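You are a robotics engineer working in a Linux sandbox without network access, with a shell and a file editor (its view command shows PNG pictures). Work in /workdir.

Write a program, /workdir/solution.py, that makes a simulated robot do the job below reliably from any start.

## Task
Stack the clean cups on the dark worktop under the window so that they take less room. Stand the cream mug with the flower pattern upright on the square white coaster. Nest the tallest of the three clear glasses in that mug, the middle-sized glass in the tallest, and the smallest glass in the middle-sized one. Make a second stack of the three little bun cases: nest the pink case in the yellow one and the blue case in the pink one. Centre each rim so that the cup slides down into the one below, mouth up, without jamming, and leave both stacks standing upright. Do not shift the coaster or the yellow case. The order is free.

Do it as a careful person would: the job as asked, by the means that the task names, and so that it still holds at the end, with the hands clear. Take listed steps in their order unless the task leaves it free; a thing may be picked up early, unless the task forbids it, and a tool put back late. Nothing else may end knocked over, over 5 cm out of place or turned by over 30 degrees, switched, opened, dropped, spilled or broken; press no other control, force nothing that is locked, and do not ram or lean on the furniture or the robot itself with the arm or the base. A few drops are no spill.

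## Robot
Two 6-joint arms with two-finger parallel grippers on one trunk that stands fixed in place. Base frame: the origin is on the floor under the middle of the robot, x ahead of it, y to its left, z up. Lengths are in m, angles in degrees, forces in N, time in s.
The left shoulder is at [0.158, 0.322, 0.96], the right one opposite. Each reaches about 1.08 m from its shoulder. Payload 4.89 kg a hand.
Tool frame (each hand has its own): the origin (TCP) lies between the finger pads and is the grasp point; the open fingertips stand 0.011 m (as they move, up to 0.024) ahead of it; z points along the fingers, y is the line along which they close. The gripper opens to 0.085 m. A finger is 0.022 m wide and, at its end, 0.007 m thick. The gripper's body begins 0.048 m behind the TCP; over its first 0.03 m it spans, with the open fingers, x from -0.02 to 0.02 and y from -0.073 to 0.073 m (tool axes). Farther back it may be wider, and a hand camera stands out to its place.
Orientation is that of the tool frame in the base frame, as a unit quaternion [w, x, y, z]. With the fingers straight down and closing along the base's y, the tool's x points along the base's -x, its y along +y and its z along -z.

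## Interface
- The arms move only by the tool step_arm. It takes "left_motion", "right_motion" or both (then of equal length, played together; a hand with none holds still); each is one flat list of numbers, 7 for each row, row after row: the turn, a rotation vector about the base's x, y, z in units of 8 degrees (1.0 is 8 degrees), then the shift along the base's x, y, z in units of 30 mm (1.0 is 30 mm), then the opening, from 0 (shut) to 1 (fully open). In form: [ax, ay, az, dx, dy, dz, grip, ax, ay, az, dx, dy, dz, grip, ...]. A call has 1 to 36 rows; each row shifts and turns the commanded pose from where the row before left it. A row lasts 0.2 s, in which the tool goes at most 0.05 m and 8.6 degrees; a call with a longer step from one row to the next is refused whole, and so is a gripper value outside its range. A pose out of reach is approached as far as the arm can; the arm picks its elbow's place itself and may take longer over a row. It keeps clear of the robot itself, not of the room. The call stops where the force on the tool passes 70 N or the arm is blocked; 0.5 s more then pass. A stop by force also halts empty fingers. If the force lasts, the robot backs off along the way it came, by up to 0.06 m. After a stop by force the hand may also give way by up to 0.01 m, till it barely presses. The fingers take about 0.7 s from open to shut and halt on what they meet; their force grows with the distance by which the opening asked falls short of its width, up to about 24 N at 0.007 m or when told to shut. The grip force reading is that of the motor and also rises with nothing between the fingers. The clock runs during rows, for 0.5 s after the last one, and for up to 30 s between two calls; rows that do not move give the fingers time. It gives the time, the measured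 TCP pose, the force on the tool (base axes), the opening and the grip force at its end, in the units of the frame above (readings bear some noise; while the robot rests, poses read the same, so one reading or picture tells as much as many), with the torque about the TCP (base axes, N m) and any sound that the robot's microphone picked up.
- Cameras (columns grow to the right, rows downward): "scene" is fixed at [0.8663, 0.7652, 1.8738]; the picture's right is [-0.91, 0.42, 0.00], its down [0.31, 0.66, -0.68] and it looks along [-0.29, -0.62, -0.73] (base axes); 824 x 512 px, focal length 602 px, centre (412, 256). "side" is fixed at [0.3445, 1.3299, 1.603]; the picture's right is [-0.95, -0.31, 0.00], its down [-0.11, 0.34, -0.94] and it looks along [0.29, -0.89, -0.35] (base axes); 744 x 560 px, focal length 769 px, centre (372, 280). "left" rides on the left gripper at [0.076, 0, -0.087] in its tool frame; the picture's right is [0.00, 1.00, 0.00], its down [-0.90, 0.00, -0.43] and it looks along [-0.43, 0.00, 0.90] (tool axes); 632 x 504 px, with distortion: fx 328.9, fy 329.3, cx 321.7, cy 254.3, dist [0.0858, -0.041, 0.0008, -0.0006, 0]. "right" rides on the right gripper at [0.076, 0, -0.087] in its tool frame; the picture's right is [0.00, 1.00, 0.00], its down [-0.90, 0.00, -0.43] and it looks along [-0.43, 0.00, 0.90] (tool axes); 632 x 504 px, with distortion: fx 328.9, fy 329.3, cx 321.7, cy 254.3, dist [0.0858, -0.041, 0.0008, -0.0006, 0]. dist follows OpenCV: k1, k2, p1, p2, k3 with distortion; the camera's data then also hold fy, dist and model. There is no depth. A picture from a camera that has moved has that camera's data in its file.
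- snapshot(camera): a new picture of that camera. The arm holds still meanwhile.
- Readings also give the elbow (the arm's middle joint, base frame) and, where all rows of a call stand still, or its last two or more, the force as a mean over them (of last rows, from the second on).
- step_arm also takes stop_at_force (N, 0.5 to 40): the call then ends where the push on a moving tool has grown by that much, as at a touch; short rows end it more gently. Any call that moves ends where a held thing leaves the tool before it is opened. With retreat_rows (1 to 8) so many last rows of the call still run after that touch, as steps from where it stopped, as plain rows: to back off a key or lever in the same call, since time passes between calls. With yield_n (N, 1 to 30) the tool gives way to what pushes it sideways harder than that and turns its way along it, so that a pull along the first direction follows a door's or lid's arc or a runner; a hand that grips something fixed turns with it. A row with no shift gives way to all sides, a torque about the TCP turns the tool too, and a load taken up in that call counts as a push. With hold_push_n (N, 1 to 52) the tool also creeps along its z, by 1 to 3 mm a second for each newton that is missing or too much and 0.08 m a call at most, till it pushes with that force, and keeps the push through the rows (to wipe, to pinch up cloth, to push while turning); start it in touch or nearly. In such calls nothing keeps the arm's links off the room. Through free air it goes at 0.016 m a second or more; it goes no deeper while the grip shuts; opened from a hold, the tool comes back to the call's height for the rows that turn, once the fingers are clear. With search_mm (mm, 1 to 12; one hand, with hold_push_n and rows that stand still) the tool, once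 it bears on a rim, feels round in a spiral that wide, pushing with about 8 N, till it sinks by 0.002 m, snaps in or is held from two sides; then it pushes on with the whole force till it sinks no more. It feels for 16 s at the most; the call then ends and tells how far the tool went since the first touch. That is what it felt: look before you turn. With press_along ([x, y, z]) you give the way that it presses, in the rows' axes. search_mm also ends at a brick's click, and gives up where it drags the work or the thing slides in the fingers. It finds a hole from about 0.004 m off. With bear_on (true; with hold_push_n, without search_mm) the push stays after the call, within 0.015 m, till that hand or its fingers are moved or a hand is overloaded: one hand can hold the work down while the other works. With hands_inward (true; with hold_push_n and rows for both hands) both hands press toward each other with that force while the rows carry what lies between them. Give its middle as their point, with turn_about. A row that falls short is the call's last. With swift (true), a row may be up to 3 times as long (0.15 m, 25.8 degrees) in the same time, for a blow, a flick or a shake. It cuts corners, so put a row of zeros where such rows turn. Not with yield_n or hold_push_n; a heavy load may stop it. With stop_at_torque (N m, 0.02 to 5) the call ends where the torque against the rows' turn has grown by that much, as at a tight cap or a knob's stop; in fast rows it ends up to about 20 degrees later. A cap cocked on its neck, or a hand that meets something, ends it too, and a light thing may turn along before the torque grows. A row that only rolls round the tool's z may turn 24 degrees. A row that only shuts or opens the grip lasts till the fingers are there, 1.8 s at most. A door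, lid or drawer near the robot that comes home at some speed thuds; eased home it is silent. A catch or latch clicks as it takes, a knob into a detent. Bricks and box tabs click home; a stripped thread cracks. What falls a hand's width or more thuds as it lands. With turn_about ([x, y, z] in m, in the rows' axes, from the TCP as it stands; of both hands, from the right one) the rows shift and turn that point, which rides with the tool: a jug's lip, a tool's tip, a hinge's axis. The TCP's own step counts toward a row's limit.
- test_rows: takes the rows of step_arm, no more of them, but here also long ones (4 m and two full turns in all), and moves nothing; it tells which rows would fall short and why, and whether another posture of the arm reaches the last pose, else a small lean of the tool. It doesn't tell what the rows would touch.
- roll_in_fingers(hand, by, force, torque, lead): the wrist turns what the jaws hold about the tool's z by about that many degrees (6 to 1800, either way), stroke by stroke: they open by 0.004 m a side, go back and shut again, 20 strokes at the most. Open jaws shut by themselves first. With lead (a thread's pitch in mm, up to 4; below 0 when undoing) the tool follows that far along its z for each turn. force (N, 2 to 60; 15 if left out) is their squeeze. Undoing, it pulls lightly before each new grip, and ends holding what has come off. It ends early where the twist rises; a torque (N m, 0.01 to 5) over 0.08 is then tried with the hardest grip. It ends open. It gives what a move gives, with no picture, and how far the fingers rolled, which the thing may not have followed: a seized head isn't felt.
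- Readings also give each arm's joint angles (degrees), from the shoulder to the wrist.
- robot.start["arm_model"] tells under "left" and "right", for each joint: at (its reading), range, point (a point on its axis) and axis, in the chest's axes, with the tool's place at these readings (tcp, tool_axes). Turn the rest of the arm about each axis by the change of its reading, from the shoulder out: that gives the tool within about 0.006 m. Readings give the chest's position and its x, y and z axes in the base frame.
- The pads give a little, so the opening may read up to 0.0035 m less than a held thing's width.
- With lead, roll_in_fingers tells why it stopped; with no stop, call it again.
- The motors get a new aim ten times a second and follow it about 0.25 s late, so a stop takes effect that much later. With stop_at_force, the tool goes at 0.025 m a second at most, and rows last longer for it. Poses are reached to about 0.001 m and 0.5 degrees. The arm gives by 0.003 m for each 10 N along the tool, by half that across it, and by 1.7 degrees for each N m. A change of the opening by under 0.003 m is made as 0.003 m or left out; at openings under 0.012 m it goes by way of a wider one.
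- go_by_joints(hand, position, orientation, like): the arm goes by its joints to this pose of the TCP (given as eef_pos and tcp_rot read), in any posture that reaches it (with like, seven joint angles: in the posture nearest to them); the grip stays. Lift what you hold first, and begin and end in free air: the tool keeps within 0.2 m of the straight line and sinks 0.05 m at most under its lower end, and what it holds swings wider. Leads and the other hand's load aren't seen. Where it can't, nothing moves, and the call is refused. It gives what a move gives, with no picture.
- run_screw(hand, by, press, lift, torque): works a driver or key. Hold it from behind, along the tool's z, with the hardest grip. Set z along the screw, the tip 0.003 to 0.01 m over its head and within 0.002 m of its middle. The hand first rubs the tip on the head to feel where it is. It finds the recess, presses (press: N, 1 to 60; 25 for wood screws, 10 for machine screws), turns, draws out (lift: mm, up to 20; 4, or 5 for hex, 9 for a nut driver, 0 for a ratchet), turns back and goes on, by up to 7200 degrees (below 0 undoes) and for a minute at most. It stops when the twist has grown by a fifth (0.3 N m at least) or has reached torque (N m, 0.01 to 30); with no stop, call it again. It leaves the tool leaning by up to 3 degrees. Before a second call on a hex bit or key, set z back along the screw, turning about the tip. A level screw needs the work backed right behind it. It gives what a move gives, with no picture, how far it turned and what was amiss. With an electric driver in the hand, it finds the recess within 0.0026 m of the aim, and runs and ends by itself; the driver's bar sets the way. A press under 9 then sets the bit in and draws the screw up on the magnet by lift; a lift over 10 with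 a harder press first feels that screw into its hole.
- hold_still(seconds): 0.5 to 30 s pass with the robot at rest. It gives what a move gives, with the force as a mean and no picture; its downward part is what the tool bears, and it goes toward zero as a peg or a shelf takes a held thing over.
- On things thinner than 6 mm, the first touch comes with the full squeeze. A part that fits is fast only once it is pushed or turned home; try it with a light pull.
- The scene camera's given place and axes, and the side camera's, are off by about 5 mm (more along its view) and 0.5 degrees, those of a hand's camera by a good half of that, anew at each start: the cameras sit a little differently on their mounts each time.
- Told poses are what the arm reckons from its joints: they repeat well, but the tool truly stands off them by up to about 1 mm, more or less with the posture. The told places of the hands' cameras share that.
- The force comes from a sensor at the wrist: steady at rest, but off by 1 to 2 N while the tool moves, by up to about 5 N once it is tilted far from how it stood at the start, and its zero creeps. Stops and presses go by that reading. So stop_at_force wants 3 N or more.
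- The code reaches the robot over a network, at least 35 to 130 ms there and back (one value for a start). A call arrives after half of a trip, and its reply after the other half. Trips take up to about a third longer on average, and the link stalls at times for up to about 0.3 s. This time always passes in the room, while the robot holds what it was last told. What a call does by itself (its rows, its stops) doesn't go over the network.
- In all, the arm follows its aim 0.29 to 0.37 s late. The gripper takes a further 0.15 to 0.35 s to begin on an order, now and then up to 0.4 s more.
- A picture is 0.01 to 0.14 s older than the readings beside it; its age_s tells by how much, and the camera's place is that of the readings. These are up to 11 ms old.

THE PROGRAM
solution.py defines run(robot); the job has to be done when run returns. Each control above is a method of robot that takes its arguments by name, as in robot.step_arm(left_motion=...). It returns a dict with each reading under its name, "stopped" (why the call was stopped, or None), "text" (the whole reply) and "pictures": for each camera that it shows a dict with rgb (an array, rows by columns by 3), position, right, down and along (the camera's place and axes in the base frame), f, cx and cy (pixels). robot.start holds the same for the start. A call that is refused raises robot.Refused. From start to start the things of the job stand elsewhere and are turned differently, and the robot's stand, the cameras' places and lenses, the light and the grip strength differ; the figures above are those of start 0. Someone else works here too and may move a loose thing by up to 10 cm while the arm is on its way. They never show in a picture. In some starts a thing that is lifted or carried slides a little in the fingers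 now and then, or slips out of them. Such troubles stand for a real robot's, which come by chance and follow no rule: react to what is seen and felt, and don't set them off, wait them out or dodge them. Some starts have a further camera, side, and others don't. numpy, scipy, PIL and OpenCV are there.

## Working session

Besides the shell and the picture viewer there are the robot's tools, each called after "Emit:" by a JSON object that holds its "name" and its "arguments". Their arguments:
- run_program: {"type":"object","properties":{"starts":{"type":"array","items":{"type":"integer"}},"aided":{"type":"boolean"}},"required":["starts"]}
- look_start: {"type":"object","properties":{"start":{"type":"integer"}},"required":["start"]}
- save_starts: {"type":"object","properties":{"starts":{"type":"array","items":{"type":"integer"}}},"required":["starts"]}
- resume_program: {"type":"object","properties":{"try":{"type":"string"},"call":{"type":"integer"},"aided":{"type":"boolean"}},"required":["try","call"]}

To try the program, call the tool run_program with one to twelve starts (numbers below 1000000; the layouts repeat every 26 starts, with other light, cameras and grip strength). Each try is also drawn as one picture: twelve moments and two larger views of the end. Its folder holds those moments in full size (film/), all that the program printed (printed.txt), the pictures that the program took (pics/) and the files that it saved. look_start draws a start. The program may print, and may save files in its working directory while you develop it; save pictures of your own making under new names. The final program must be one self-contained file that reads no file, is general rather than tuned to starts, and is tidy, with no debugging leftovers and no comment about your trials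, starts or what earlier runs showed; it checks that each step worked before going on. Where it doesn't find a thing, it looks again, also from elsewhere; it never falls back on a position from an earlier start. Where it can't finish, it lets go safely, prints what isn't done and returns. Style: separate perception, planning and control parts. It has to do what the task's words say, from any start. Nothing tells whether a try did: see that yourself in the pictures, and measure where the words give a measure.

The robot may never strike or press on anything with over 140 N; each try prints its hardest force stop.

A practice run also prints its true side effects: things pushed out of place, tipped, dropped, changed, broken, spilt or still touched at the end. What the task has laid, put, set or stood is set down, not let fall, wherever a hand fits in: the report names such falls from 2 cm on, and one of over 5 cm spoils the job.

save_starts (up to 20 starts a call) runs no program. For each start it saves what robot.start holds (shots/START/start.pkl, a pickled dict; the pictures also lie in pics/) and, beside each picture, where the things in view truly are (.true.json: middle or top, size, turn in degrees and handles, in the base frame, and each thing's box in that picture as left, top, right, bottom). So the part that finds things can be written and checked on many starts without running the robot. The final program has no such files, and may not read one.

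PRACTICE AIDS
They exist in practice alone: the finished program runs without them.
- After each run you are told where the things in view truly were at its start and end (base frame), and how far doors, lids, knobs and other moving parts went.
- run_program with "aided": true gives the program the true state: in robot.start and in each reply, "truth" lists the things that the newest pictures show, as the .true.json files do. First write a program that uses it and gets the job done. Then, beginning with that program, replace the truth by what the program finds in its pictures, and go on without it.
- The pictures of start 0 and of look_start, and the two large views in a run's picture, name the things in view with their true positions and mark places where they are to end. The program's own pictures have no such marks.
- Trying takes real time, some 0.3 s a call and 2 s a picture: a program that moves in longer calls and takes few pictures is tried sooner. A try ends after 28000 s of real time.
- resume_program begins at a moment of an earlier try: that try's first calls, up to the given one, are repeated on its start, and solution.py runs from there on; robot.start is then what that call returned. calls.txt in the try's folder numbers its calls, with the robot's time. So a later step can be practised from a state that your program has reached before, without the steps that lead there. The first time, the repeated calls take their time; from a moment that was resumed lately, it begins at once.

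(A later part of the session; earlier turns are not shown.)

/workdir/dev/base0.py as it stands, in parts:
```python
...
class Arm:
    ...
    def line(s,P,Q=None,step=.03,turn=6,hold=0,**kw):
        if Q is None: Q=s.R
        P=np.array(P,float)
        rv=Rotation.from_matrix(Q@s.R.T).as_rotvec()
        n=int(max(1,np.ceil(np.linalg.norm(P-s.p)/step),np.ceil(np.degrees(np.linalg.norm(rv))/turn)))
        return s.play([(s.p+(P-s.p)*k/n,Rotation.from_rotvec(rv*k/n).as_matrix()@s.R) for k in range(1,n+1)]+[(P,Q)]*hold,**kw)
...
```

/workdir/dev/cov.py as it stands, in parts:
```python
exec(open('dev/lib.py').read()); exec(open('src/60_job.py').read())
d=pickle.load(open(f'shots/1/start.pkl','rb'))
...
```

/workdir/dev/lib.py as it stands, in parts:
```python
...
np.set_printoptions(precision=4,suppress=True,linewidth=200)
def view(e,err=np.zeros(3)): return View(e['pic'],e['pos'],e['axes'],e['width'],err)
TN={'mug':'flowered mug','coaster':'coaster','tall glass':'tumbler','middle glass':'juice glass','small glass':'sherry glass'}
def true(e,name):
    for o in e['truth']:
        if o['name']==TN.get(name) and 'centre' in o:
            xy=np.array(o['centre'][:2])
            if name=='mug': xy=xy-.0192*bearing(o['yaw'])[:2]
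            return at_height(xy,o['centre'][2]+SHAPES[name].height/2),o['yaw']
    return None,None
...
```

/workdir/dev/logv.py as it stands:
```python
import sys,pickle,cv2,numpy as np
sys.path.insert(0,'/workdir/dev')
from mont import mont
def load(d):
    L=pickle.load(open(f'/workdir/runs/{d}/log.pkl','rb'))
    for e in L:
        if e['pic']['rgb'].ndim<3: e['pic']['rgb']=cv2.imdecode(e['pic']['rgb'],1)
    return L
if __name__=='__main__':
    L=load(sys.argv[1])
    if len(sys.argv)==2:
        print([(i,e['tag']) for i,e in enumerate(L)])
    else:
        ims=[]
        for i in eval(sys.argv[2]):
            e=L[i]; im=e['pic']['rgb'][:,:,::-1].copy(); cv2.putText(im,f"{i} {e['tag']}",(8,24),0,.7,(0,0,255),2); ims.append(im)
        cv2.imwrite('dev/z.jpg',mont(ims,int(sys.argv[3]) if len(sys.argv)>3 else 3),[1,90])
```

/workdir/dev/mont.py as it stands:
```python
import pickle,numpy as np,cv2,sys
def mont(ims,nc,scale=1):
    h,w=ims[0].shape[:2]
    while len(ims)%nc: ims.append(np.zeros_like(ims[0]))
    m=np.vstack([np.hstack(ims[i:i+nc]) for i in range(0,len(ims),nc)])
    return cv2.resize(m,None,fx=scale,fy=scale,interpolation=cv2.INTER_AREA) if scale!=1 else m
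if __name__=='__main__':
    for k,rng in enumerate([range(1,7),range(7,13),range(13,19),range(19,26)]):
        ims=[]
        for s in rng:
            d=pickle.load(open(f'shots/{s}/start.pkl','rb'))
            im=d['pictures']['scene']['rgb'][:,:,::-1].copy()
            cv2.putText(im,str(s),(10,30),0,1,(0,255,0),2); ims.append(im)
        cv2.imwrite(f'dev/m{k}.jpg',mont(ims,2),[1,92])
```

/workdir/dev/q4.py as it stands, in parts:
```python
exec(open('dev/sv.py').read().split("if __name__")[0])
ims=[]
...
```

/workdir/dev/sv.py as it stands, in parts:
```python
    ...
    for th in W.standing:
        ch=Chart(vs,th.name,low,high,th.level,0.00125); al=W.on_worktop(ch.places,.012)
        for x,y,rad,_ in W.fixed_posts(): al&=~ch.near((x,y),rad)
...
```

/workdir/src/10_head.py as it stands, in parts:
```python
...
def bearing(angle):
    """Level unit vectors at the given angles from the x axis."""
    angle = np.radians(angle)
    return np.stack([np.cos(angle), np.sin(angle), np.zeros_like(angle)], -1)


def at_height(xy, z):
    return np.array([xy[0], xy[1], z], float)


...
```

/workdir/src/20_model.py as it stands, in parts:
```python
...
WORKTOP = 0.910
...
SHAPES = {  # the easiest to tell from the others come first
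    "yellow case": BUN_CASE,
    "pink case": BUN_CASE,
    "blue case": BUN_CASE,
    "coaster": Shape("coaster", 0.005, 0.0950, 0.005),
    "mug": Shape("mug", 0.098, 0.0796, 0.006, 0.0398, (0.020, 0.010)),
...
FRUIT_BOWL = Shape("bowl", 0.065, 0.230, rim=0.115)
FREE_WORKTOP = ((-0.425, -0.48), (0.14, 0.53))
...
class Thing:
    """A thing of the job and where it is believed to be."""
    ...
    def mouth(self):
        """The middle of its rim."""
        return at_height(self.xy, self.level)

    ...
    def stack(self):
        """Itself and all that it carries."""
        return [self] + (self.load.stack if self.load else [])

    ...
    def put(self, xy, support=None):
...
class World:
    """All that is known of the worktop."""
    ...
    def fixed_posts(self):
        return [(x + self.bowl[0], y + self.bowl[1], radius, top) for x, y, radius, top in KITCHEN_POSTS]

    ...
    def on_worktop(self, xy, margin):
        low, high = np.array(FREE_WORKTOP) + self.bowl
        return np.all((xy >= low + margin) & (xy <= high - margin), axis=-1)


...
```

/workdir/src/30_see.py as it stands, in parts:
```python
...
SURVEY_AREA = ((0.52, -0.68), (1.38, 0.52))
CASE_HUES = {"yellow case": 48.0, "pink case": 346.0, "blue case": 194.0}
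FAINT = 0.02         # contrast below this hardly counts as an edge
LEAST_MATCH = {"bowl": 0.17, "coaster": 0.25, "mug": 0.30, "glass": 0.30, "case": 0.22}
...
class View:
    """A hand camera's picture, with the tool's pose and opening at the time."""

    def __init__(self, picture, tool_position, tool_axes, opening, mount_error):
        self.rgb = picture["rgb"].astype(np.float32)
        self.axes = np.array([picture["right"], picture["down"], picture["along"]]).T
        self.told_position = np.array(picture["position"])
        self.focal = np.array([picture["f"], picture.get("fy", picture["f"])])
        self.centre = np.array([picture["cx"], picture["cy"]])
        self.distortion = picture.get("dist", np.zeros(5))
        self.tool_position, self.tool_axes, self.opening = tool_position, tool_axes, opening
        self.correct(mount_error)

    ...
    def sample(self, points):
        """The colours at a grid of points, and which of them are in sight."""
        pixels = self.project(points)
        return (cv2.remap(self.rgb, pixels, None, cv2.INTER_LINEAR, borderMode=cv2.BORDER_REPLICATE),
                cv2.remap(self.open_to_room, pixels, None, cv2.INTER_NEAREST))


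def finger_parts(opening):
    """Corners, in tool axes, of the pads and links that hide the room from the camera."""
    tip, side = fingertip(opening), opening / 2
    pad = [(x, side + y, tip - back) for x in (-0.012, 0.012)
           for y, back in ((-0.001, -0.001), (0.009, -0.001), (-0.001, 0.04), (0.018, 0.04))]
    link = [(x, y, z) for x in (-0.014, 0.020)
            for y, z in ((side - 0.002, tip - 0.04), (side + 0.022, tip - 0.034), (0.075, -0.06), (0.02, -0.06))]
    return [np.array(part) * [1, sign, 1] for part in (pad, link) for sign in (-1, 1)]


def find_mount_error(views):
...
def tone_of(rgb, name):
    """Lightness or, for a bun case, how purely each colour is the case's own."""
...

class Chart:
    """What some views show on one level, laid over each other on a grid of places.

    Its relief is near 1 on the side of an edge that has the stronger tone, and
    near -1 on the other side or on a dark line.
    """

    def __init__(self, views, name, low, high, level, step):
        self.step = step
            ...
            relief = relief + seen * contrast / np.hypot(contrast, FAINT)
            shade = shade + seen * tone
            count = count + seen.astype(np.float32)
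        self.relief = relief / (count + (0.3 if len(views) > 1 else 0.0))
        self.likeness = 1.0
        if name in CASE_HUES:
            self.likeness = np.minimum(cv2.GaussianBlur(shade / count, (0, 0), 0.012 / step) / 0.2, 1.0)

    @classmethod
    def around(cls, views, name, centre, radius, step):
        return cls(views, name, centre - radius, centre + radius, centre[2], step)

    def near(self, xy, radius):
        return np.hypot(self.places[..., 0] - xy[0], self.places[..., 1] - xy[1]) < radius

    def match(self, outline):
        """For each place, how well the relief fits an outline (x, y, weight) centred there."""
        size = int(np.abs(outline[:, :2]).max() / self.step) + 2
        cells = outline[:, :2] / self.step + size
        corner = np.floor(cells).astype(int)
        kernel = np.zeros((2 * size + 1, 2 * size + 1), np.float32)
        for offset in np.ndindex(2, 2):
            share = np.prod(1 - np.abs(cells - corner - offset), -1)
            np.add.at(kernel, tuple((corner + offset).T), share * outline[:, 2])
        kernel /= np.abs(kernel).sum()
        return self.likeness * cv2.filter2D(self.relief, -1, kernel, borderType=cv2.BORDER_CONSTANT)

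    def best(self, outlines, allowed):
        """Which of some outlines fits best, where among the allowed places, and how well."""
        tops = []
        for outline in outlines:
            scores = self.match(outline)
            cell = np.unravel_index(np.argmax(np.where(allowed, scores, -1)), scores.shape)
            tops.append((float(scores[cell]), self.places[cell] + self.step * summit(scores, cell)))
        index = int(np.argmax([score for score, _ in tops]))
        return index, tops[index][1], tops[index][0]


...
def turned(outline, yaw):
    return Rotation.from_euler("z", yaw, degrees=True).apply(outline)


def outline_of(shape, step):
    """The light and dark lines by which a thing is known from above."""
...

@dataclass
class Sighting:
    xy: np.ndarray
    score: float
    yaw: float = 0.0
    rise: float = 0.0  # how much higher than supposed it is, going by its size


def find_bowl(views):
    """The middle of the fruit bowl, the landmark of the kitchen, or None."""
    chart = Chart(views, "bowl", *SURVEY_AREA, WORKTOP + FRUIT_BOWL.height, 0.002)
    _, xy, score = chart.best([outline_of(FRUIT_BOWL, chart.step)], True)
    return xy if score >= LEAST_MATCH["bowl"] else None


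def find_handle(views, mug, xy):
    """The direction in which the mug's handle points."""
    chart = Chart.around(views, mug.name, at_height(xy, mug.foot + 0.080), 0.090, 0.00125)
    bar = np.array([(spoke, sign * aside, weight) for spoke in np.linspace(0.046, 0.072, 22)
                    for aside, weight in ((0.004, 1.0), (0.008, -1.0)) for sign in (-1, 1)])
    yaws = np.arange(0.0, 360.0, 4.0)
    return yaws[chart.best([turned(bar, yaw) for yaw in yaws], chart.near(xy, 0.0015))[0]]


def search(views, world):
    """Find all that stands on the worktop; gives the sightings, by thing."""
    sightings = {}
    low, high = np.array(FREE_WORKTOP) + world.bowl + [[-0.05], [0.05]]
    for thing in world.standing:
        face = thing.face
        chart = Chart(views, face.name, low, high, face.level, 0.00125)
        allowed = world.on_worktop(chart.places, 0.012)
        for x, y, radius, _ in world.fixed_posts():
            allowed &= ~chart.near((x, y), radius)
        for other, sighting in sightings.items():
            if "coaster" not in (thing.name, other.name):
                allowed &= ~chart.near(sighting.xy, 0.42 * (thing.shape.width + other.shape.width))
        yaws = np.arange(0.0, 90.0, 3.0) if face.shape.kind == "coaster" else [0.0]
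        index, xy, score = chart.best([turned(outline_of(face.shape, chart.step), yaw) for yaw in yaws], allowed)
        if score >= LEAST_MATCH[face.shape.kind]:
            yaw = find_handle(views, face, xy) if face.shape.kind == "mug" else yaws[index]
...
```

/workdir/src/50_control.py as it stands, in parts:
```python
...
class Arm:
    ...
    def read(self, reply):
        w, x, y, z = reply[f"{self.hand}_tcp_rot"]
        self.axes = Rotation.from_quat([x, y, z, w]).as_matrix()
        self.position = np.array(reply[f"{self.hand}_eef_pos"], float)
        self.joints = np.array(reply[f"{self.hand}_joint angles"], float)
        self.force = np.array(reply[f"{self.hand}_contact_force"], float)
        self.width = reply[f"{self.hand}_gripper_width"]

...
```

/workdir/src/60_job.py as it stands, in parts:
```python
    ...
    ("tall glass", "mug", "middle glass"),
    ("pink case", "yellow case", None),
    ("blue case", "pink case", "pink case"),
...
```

```bash
cd /workdir && cp -r src dev/src_v1 && python - <<'E'
s=open('src/30_see.py').read()

s=s.replace('''    def __init__(self, picture, tool_position, tool_axes, opening, mount_error):
        self.rgb''','''    def __init__(self, hand, picture, tool_position, tool_axes, opening, mount_error):
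        self.hand = hand
        self.rgb''')

s=s.replace('''                cv2.remap(self.open_to_room, pixels, None, cv2.INTER_NEAREST))

''','''                cv2.remap(self.open_to_room, pixels, None, cv2.INTER_NEAREST))

    def sees(self, points, posts):
        """Which points lie in the picture, and neither behind the fingers nor behind a post."""
        seen = self.sample(points[None])[1][0] > 0
        sight = (self.position - points) / (self.position[2] - points[:, 2:])
        for x, y, radius, top in posts:
            climbs = np.linspace(0, 1, 12)[:, None, None] * (top - points[:, 2:])
            passing = np.linalg.norm((points + climbs * sight)[..., :2] - [x, y], axis=-1).min(0)
            seen &= (passing > radius + 0.004) | (top < points[:, 2])
        return seen

''')

a=s.index('class Chart:'); b=s.index('    @classmethod\n    def around')
s=s[:a]+'''def marks_of(rgb, tone, name, step):
    """Near 1 on the colour of a bun case, or on the coaster's blue and yellow specks."""
    if name in CASE_HUES:
        return tone / 0.2
    if name == "coaster":
        blueness = (rgb[..., 2] - rgb[..., 0]) / (rgb.max(-1) + 25.0)
        return np.minimum(np.abs(band_pass(blueness, 0.002 / step)), 0.05) / 0.010
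    return np.ones_like(tone)


def band_pass(image, size):
    return cv2.GaussianBlur(image, (0, 0), size) - cv2.GaussianBlur(image, (0, 0), 2.6 * size)


class Chart:
    """What some views show on one level, laid over each other on a grid of places.

    It holds a relief for each camera: near 1 on the side of an edge that has
    the stronger tone, and near -1 on the other side or on a dark line.
    """

    def __init__(self, views, name, low, high, level, step):
        self.step = step
        self.places = np.stack(np.meshgrid(np.arange(low[0], high[0], step),
                                           np.arange(low[1], high[1], step), indexing="ij"), -1)
        points = np.dstack([self.places, np.full(self.places.shape[:2], level)]).astype(np.float32)
        reliefs, marks, count = {}, 0.0, 1e-6
        for view in views:
            rgb, seen = view.sample(points)
            tone = tone_of(rgb, name)
            contrast = band_pass(tone, 1.0)
            reliefs[view.hand] = reliefs.get(view.hand, 0.0) + seen * contrast / np.hypot(contrast, FAINT)
            marks = marks + seen * marks_of(rgb, tone, name, step)
            count = count + seen.astype(np.float32)
        self.reliefs = [relief / (count + (0.3 if len(views) > 1 else 0.0)) for relief in reliefs.values()]
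        self.likeness = 1.0
        if name in CASE_HUES or name == "coaster":
            self.likeness = np.minimum(cv2.GaussianBlur(marks / count, (0, 0), 0.014 / step), 1.0)

'''+s[b:]

a=s.index('    def match(self, outline):'); b=s.index('    def best(self')
s=s[:a]+'''    def match(self, outline):
        """For each place, how well the reliefs fit an outline (x, y, weight) centred there."""
        half = int(np.abs(outline[:, :2]).max() / self.step) + 2
        size = 2 * half + 1
        cells = outline[:, :2] / self.step + half
        corner = np.floor(cells).astype(int)
        kernel = np.zeros(size * size)
        for offset in np.ndindex(2, 2):
            share = np.prod(1 - np.abs(cells - corner - offset), -1)
            kernel += np.bincount((corner + offset) @ [size, 1], share * outline[:, 2], size * size)
        kernel = (kernel / np.abs(kernel).sum()).reshape(size, size).astype(np.float32)
        scores = [cv2.filter2D(relief, -1, kernel, borderType=cv2.BORDER_CONSTANT) for relief in self.reliefs]
        if len(scores) > 1:  # two cameras may disagree by a few millimetres
            slack = cv2.getStructuringElement(cv2.MORPH_ELLIPSE, (5, 5))
            scores = [cv2.GaussianBlur(cv2.dilate(score, slack), (0, 0), 0.7) for score in scores]
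        return self.likeness * sum(scores)

'''+s[b:]

a=s.index('@dataclass\nclass Sighting')
s=s[:a]+'''@dataclass
class Sighting:
    xy: np.ndarray
    score: float
    yaw: float = 0.0
    mouth: np.ndarray = None  # the middle of the rim, with its height judged by its size


def find_bowl(views):
    """The middle of the fruit bowl, the landmark of the kitchen, or None."""
    chart = Chart(views, "bowl", *SURVEY_AREA, WORKTOP + FRUIT_BOWL.height, 0.002)
    _, xy, score = chart.best([outline_of(FRUIT_BOWL, chart.step)], True)
    return xy if score >= LEAST_MATCH["bowl"] else None


def find_handle(views, mug, xy):
    """The direction in which the mug's handle points."""
    chart = Chart.around(views, mug.name, at_height(xy, mug.foot + 0.080), 0.090, 0.00125)
    bar = np.array([(spoke, sign * aside, weight) for spoke in np.linspace(0.046, 0.072, 22)
                    for aside, weight in ((0.004, 1.0), (0.008, -1.0)) for sign in (-1, 1)])
    yaws = np.arange(0.0, 360.0, 4.0)
    return yaws[chart.best([turned(bar, yaw) for yaw in yaws], chart.near(xy, 0.0015))[0]]


def search(views, world):
    """Find all that stands on the worktop; gives the sightings, by thing."""
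    sightings = {}
    low, high = np.array(FREE_WORKTOP) + world.bowl + [[-0.05], [0.05]]
    for thing in world.standing:
        face = thing.face
        flat = face.shape.kind == "coaster"
        chart = Chart(views, face.name, low, high, face.level, 0.00125)
        allowed = world.on_worktop(chart.places, 0.035 if flat else 0.008)
        for x, y, radius, _ in world.fixed_posts():
            allowed &= ~chart.near((x, y), radius)
        for other, sighting in sightings.items():
            if "coaster" not in (thing.name, other.name):
                allowed &= ~chart.near(sighting.xy, 0.42 * (thing.shape.width + other.shape.width))
        yaws = np.arange(0.0, 90.0, 3.0) if flat else [0.0]
        index, xy, score = chart.best([turned(outline_of(face.shape, chart.step), yaw) for yaw in yaws], allowed)
        if score >= LEAST_MATCH[face.shape.kind]:
            yaw = find_handle(views, face, xy) if face.shape.kind == "mug" else yaws[index]
            sightings[thing] = Sighting(xy, score, yaw)
    return sightings


def fit(view, thing, mouth, reach, outline, poses):
    """The best fit of an outline near a place, among some turns and sizes; or None."""
    chart = Chart.around([view], thing.name, mouth, reach + 0.75 * thing.shape.width, fine_step(thing))
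    outlines = [turned(outline * [size, size, 1], yaw) for yaw, size in poses]
    index, xy, score = chart.best(outlines, chart.near(mouth, reach))
    yaw, size = poses[index]
    if score < LEAST_MATCH[thing.shape.kind]:
        return None
    return Sighting(xy, score, yaw, view.position + (at_height(xy, mouth[2]) - view.position) / size)


def fine_step(thing):
    return 0.0008 if thing.shape.kind == "coaster" else 0.0005


def locate(view, thing, mouth, reach=0.015):
    """Measure from close by a thing that should have its rim about here, or give None."""
    if thing.shape.kind == "coaster":
        poses = [(thing.yaw + turn, 1.0) for turn in np.arange(-4.5, 4.6, 1.5)]
    else:
        poses = [(0.0, size) for size in np.linspace(0.92, 1.08, 17)]
    return fit(view, thing, mouth, reach, outline_of(thing.shape, fine_step(thing)), poses)


def imprint(view, cup):
    """The lines along a cup's rim just as this view shows them, as an outline."""
    chart = Chart.around([view], cup.name, cup.mouth, 0.6 * cup.shape.width, fine_step(cup))
    band = chart.near(cup.xy, 0.57 * cup.shape.width) & ~chart.near(cup.xy, 0.3 * cup.shape.width)
    band &= np.abs(chart.reliefs[0]) > 0.5
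    return np.column_stack([chart.places[band] - cup.xy, chart.reliefs[0][band] ** 3])


def track(view, cup, mouth, outline, turn):
    """Find a held cup again by its imprint, after the hand has turned so far; or give None."""
    return fit(view, cup, mouth, 0.014, outline, [(turn, size) for size in np.arange(0.84, 1.09, 0.01)])


def is_lined(view, glass):
    """Whether another rim runs just inside this glass's own."""
    radii = np.arange(0.74, 0.89, 0.0155) * glass.shape.rim
    rgb, _ = view.sample(glass.mouth + radii[:, None, None] * bearing(np.arange(0.0, 360.0, 2.0)))
    tone = cv2.blur(tone_of(rgb, glass.name), (5, 1))
    return np.median(np.abs(tone[2:] - tone[:-2]).max(0)) > 0.07


def presence(view, thing, posts):
    """How well a thing shows at its known place; None if too little of that is in sight."""
    outline = turned(outline_of(thing.shape, 0.001), thing.yaw)
    in_sight = view.sees(thing.mouth + outline * [1, 1, 0], posts)
    if in_sight.mean() < 0.45:
        return None
    chart = Chart.around([view], thing.name, thing.mouth, 0.01 + 0.75 * thing.shape.width, 0.001)
    chart.likeness = 1.0
    return chart.best([outline[in_sight]], chart.near(thing.xy, 0.007))[2]
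'''
open('src/30_see.py','w').write(s)
s=open('dev/lib.py').read()
s=s.replace("return View(e['pic']","return View(e['hand'],e['pic']")
open('dev/lib.py','w').write(s)
s=open('dev/cov.py').read().replace("View(P,","View(h,P,"); open('dev/cov.py','w').write(s)
s=open('dev/sv.py').read().replace("W.on_worktop(ch.places,.012)","W.on_worktop(ch.places,.035 if th.name=='coaster' else .008)"); open('dev/sv.py','w').write(s)
E
time python dev/sv.py runs/006*
```

```text
006_start0     bowl [ 1.1093 -0.1231] | yel 0.61/0.09 2 | pin 0.51/0.08 3 | blu 0.50/0.12 3 | coa 0.80/0.35 1 | mug 0.69/0.23 2 | tal 0.62/0.26 2 | mid 0.59/0.22 1 | sma 0.54/0.22 1 
006_start15    bowl [ 1.1101 -0.1207] | yel 0.64/0.10 1 | pin 0.54/0.07 1 | blu 0.47/0.10 2 | coa 0.80/0.35 2 | mug 0.68/0.27 1 | tal 0.68/0.24 1 | mid 0.63/0.21 0 | sma 0.46/0.18 2 
006_start2     bowl [ 1.0601 -0.1237] | yel 0.61/0.16 2 | pin 0.54/0.10 3 | blu 0.57/0.11 2 | coa 0.79/0.38 1 | mug 0.62/0.19 2 | tal 0.50/0.27 2 | mid 0.50/0.20 2 | sma 0.53/0.19 1 
006_start20    bowl [ 1.1571 -0.1703] | yel 0.57/0.15 1 | pin 0.50/0.13 1 | blu 0.56/0.11 1 | coa 0.28/0.18 1 | mug 0.53/0.27 1 | tal 0.76/0.39 0 | mid 0.74/0.26 0 | sma 0.62/0.26 0 
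006_start4     bowl [ 1.1583 -0.1213] | yel 0.49/0.13 3 | pin 0.45/0.10 3 | blu 0.42/0.11 3 | coa 0.83/0.35 2 | mug 0.46/0.27 1 | tal 0.68/0.37 0 | mid 0.65/0.22 1 | sma 0.49/0.21 2 
006_start8     bowl [ 1.1095 -0.1225] | yel 0.51/0.11 2 | pin 0.52/0.06 2 | blu 0.53/0.10 2 | coa 0.73/0.33 2 | mug 0.56/0.20 2 | tal 0.53/0.20 2 | mid 0.56/0.18 1 | sma 0.60/0.18 1 
real	0m40.599s
user	0m40.013s
sys	0m1.998s
```

```bash
cd /workdir && cat > dev/q7.py <<'E'
exec(open('dev/lib.py').read())
def hd(e): z=e['axes'][:,2]; return np.degrees(np.arctan2(z[1],z[0]))
for r in sys.argv[1:]:
    L=load(r.split('/')[-1]); print(r)
    for i,e in enumerate(L):
        if e['tag'].startswith('lift'):
            n=e['tag'].split(':')[1]; cup=Thing(n); j=i if 'case' in n else i-1; ref=L[j]
            m=ref['found'][0][1].copy(); cup.xy=m[:2]; cup.support=None
            class C: name=n; shape=SHAPES[n]; mouth=m; xy=m[:2]
            o=imprint(view(ref,ref['err']),C); loc=(m-ref['pos'])@ref['axes']; out=f'  {n:13s}{len(o):6d}'
            for e2 in L[j+1:i+2]:
                exp=e2['pos']+e2['axes']@loc; t=time.time(); s=track(view(e2,e2['err']),C,exp,o,hd(e2)-hd(ref)); dt=time.time()-t
                T=true(e2,n)[0]; T0=true(ref,n)[0]
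                tt='' if T is None else np.round(1e3*(T-e2['pos']-e2['axes']@((T0-ref['pos'])@ref['axes'])),1)
                out+=f" | {np.round(1e3*(s.mouth-exp),1) if s else None} s{s.score if s else 0:.2f} T{tt}"
            print(out,f'{dt:.2f}s')
E
python dev/q7.py runs/006*
```

```text
runs/006_start0
  small glass    5187 | [0.  0.2 0. ] s0.69 T[-0.1 -0.4  0.2] | [0.5 0.2 0. ] s0.50 T[ 0.1 -0.9 -0.1] 0.11s
  middle glass   6903 | [1. 1. 0.] s0.69 T[ 0.5  0.3 -0.3] | [0.4 0.8 0. ] s0.51 T[ 0.   0.1 -0.6] 0.12s
  tall glass    11145 | [-0.2 -0.6  0. ] s0.76 T[-0.6 -0.9 -0.5] | [-0.6 -0.7  0. ] s0.61 T[ 0.1 -0.9 -0.5] 0.16s
  pink case      2905 | [0.3 0.2 0. ] s0.81 T 0.15s
  blue case      2960 | [ 0.6  0.2 -1.3] s0.72 T 0.15s
  mug           13322 | [-0.3 -0.1  0. ] s0.86 T[ 0.7  0.  -0.8] | [-0.1 -0.7  0. ] s0.74 T[ 0.5 -0.3 -0.6] 0.21s
runs/006_start15
  small glass    5373 | [-0.   0.4  0. ] s0.68 T[-0.3 -0.   0. ] | [-1.9 -0.5  2.5] s0.34 T[-1.6 -0.1  1.2] 0.11s
  middle glass   6901 | [0.6 0.7 0. ] s0.75 T[0.9 0.5 0.4] | [0.5 0.8 1.3] s0.52 T[ 0.3  0.  -0.1] 0.13s
  tall glass    10868 | [ 0.4 -0.4  0. ] s0.77 T[0.1 0.1 0.1] | [ 0.2 -0.3  0. ] s0.59 T[ 1.1 -0.5 -0.2] 0.16s
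  pink case      2929 | [-0.2  0.3  0. ] s0.80 T 0.14s
  blue case      2612 | [ 0.6  0.  -1.3] s0.81 T 0.13s
  mug           13732 | [0.1 0.4 0. ] s0.83 T[-0.2  0.2 -0.2] | [ 0.3  0.2 -1.2] s0.70 T[0.3 0.8 0.3] 0.18s
runs/006_start2
  small glass    5101 | [-0.1 -0.4  0. ] s0.71 T[-0.4 -0.6 -0.7] | [ 0.6 -0.5 -1.3] s0.39 T[-0.2 -0.4 -0.1] 0.10s
  middle glass   6910 | [-0.6  0.   0. ] s0.69 T[-0.7  0.1 -0.3] | [-0.3  0.5  0. ] s0.55 T[-0.3  0.1  0.2] 0.11s
  tall glass    10886 | [ 0.3 -0.2 -1.2] s0.79 T[ 0.2 -0.5 -0.3] | None s0.00 T[  1.8 -17.7 -62.7] 0.14s
  tall glass    11205 | [0.3 0.2 0. ] s0.79 T[-0.1  0.3  0.2] | [0.2 0.1 0. ] s0.69 T[ 0.4  0.7 -0.5] 0.15s
  pink case      3067 | [-0.   0.4  0. ] s0.83 T 0.16s
  blue case      2537 | [-0.3 -0.3  0. ] s0.82 T 0.15s
  mug           12592 | [ 0.4  0.3 -1.1] s0.84 T[-0.3  0.1 -0.6] | [ 0.1 -0.2  0. ] s0.72 T[0.5 1.3 0.1] 0.17s
runs/006_start20
  small glass    5241 | [-0.1  0.3  0. ] s0.67 T[-0.1  0.  -0.2] | [-4.  -1.8 -1.3] s0.47 T[-1.5 -2.2 -0.8] 0.11s
  middle glass   7077 | [0.  0.5 0. ] s0.71 T[ 0.4  0.4 -0.7] | [-0.5  0.4  0. ] s0.49 T[ 0.   0.2 -0.4] 0.12s
  middle glass   7238 | [ 0.2 -0.1  0. ] s0.78 T[0.7 0.8 0. ] | [-0.2 -0.8 -1.3] s0.54 T[ 0.  -0.2  0.1] 0.12s
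  tall glass    10766 | [ 0.1 -0.   0. ] s0.77 T[ 0.4 -0.   0.2] | [-0.1  0.4  0. ] s0.59 T[ 0.6 -0.5  0.1] 0.15s
  pink case      3044 | [-0.4  0.2  0. ] s0.82 T 0.15s
  blue case      2559 | [ 0.4 -0.1 -4. ] s0.67 T 0.15s
  mug           14234 | [ 0.5 -0.3  0. ] s0.85 T[ 0.6 -0.3  0.3] | [ 0.4 -0.6 -1.2] s0.79 T[ 0.2  0.2 -0.5] 0.19s
runs/006_start4
  middle glass   6225 | [-0.1 -0.1  0. ] s0.80 T[-0.1  0.1 -0.2] | [ 0.6 -0.5  1.3] s0.42 T[ 2.  -1.   0.5] 0.11s
  tall glass    10668 | [ 0.2  0.2 -1.2] s0.76 T[-0.5  0.4 -0.1] | [0.5 0.2 0. ] s0.67 T[-0.1  0.7 -0.1] 0.14s
  pink case      2950 | [0.2 0.5 0. ] s0.80 T 0.12s
  blue case      2845 | [-0.1  0.4  0. ] s0.78 T 0.13s
  mug           13091 | [-0.1 -0.4  0. ] s0.85 T[ 0.3 -0.  -0.4] | [ 0.3 -0.6  0. ] s0.76 T[ 0.1 -0.1  0.1] 0.16s
runs/006_start8
  small glass    5755 | [0.3 0.3 0. ] s0.70 T[-0.1  0.3  0.6] | [ 0.3 -0.3  0. ] s0.49 T[0.2 0.  0. ] 0.08s
  middle glass   7008 | [0.8 0.5 0. ] s0.70 T[ 0.8  0.2 -0.2] | [0.8 1.1 1.3] s0.41 T[ 0.7  0.5 -0.5] 0.11s
  tall glass    11187 | [0.4 0.2 0. ] s0.75 T[0.2 0.6 0.7] | [0.3 0.4 1.2] s0.48 T[-0.2  0.1  0.4] 0.15s
  pink case      2793 | [-0.1  0.   0. ] s0.82 T 0.14s
  blue case      2501 | [ 0.5 -0.1 -1.3] s0.76 T 0.14s
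  mug           13373 | [ -0.4  -0.4 -15.1] s0.78 T[ -1.2   0.3 -14.4] | [ -0.3  -0.8 -15.1] s0.66 T[ -0.8  -0.4 -14. ] 0.20s
```

```bash
cd /workdir && cat > dev/q8.py <<'E'
exec(open('dev/lib.py').read())
import collections
res=collections.defaultdict(list); rs=np.random.RandomState(0)
for r in sys.argv[1:]:
    L=load(r.split('/')[-1])
    for i,e in enumerate(L):
        if e['tag'].startswith('survey'): continue
        W=World(); W.bowl=e['bowl']; n=e['tag'].split(':')[1]
        for k,(xy,level,yaw) in e['belief'].items(): W[k].xy=xy; W[k].yaw=yaw
        for c,s in (('mug','coaster'),('tall glass','mug'),('middle glass','tall glass'),('small glass','middle glass'),('pink case','yellow case'),('blue case','pink case')):
            if e['belief'][c][1]>WORKTOP+SHAPES[c].height+.001: W[c].support=W[s]; W[s].load=W[c]
        v=view(e,e['err']); held=e['tag'].startswith(('lift','deliver','let_go'))
        for th in W.standing:
            if th.xy is None or th is W[n].root: continue
            posts=W.fixed_posts()+[p for o in W.things.values() if o.xy is not None and o.root is not th and not(held and o in W[n].stack) for p in o.posts()]
            if held: m=e['found'][0][1]; posts.append((m[0],m[1],SHAPES[n].width*.55,m[2]))
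            p=presence(v,th.face,posts)
            if p is None: continue
            res[th.face.shape.kind].append(p)
            if p<.25: print(r,i,e['tag'],th.name,round(p,2),th.xy,true(e,th.name)[0])
            home=th.xy; th.put(home+.06*bearing(rs.uniform(0,360))[:2]); q=presence(v,th.face,posts); th.put(home)
            if q is not None: res['no '+th.face.shape.kind].append(q)
for k,v in sorted(res.items()): print(k,len(v),np.percentile(v,[0,2,10,50,90,98,100]).round(2))
E
python dev/q8.py runs/006*
```

```text
runs/006_start20 34 reach_for:tall glass coaster 0.23 [1.0526 0.1086] [1.052  0.108  0.9145]
runs/006_start8 48 arrived:mug coaster 0.12 [0.9338 0.1213] [0.947  0.036  0.9145]
case 159 [0.33 0.39 0.54 0.64 0.79 0.9  0.95]
coaster 95 [0.12 0.25 0.4  0.72 0.98 0.99 0.99]
glass 27 [0.56 0.57 0.59 0.69 0.82 0.86 0.87]
mug 44 [0.37 0.44 0.52 0.77 0.88 0.93 0.96]
no case 132 [0.01 0.01 0.01 0.03 0.06 0.1  0.12]
no coaster 88 [0.01 0.02 0.03 0.07 0.15 0.22 0.22]
no glass 23 [0.08 0.08 0.1  0.13 0.17 0.21 0.23]
no mug 33 [0.02 0.03 0.04 0.08 0.13 0.16 0.16]
```

```bash
cd /workdir && cat >> src/30_see.py <<'E'


def elsewhere(view, thing, others):
    """How well a thing shows a little way off its known place, and not at that of another."""
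    chart = Chart.around([view], thing.name, thing.mouth, 0.11 + 0.75 * thing.shape.width, 0.001)
    allowed = chart.near(thing.xy, 0.11)
    for other in others:
        allowed &= ~chart.near(other.xy, 0.025)
    outline = outline_of(thing.shape, chart.step)
    yaws = np.arange(0.0, 90.0, 3.0) if thing.shape.kind == "coaster" else [0.0]
    return chart.best([turned(outline, yaw) for yaw in yaws], allowed)[2]
E
cat > dev/q9.py <<'E'
exec(open('dev/lib.py').read())
SUP={'mug':'coaster','tall glass':'mug','middle glass':'tall glass','small glass':'middle glass','pink case':'yellow case','blue case':'pink case'}
for r in sys.argv[1:]:
    L=load(r.split('/')[-1]); out=[]
    for i,e in enumerate(L):
        if not e['tag'].startswith('deliver'): continue
        W=World(); W.bowl=e['bowl']; n=e['tag'].split(':')[1]
        for k,(xy,level,yaw) in e['belief'].items(): W[k].xy=xy; W[k].yaw=yaw
        if n=='blue case': W['pink case'].support=W['yellow case']
        out.append(f"{n[:4]} {elsewhere(view(e,e['err']),W[SUP[n]],[t for t in W.things.values() if t.xy is not None]):.2f}")
    print(r,out)
E
python dev/q9.py runs/006*; python dev/logv.py 006_start20 "[18,19,11,52]" 2
```

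```text
runs/006_start0 ['smal 0.23', 'midd 0.19', 'tall 0.25', 'pink 0.00', 'blue 0.00', 'mug 0.22']
runs/006_start15 ['smal 0.20', 'midd 0.14', 'tall 0.22', 'pink 0.00', 'blue 0.00', 'mug 0.21']
runs/006_start2 ['smal 0.36', 'midd 0.18', 'tall 0.36', 'pink 0.01', 'blue 0.00', 'mug 0.26']
runs/006_start20 ['smal 0.19', 'midd 0.54', 'midd 0.18', 'tall 0.20', 'pink 0.00', 'blue 0.00', 'mug 0.24']
runs/006_start4 ['midd 0.25', 'tall 0.24', 'pink 0.01', 'blue 0.00', 'mug 0.25']
runs/006_start8 ['smal 0.17', 'midd 0.18', 'tall 0.28', 'pink 0.01', 'blue 0.00', 'mug 0.51']
```

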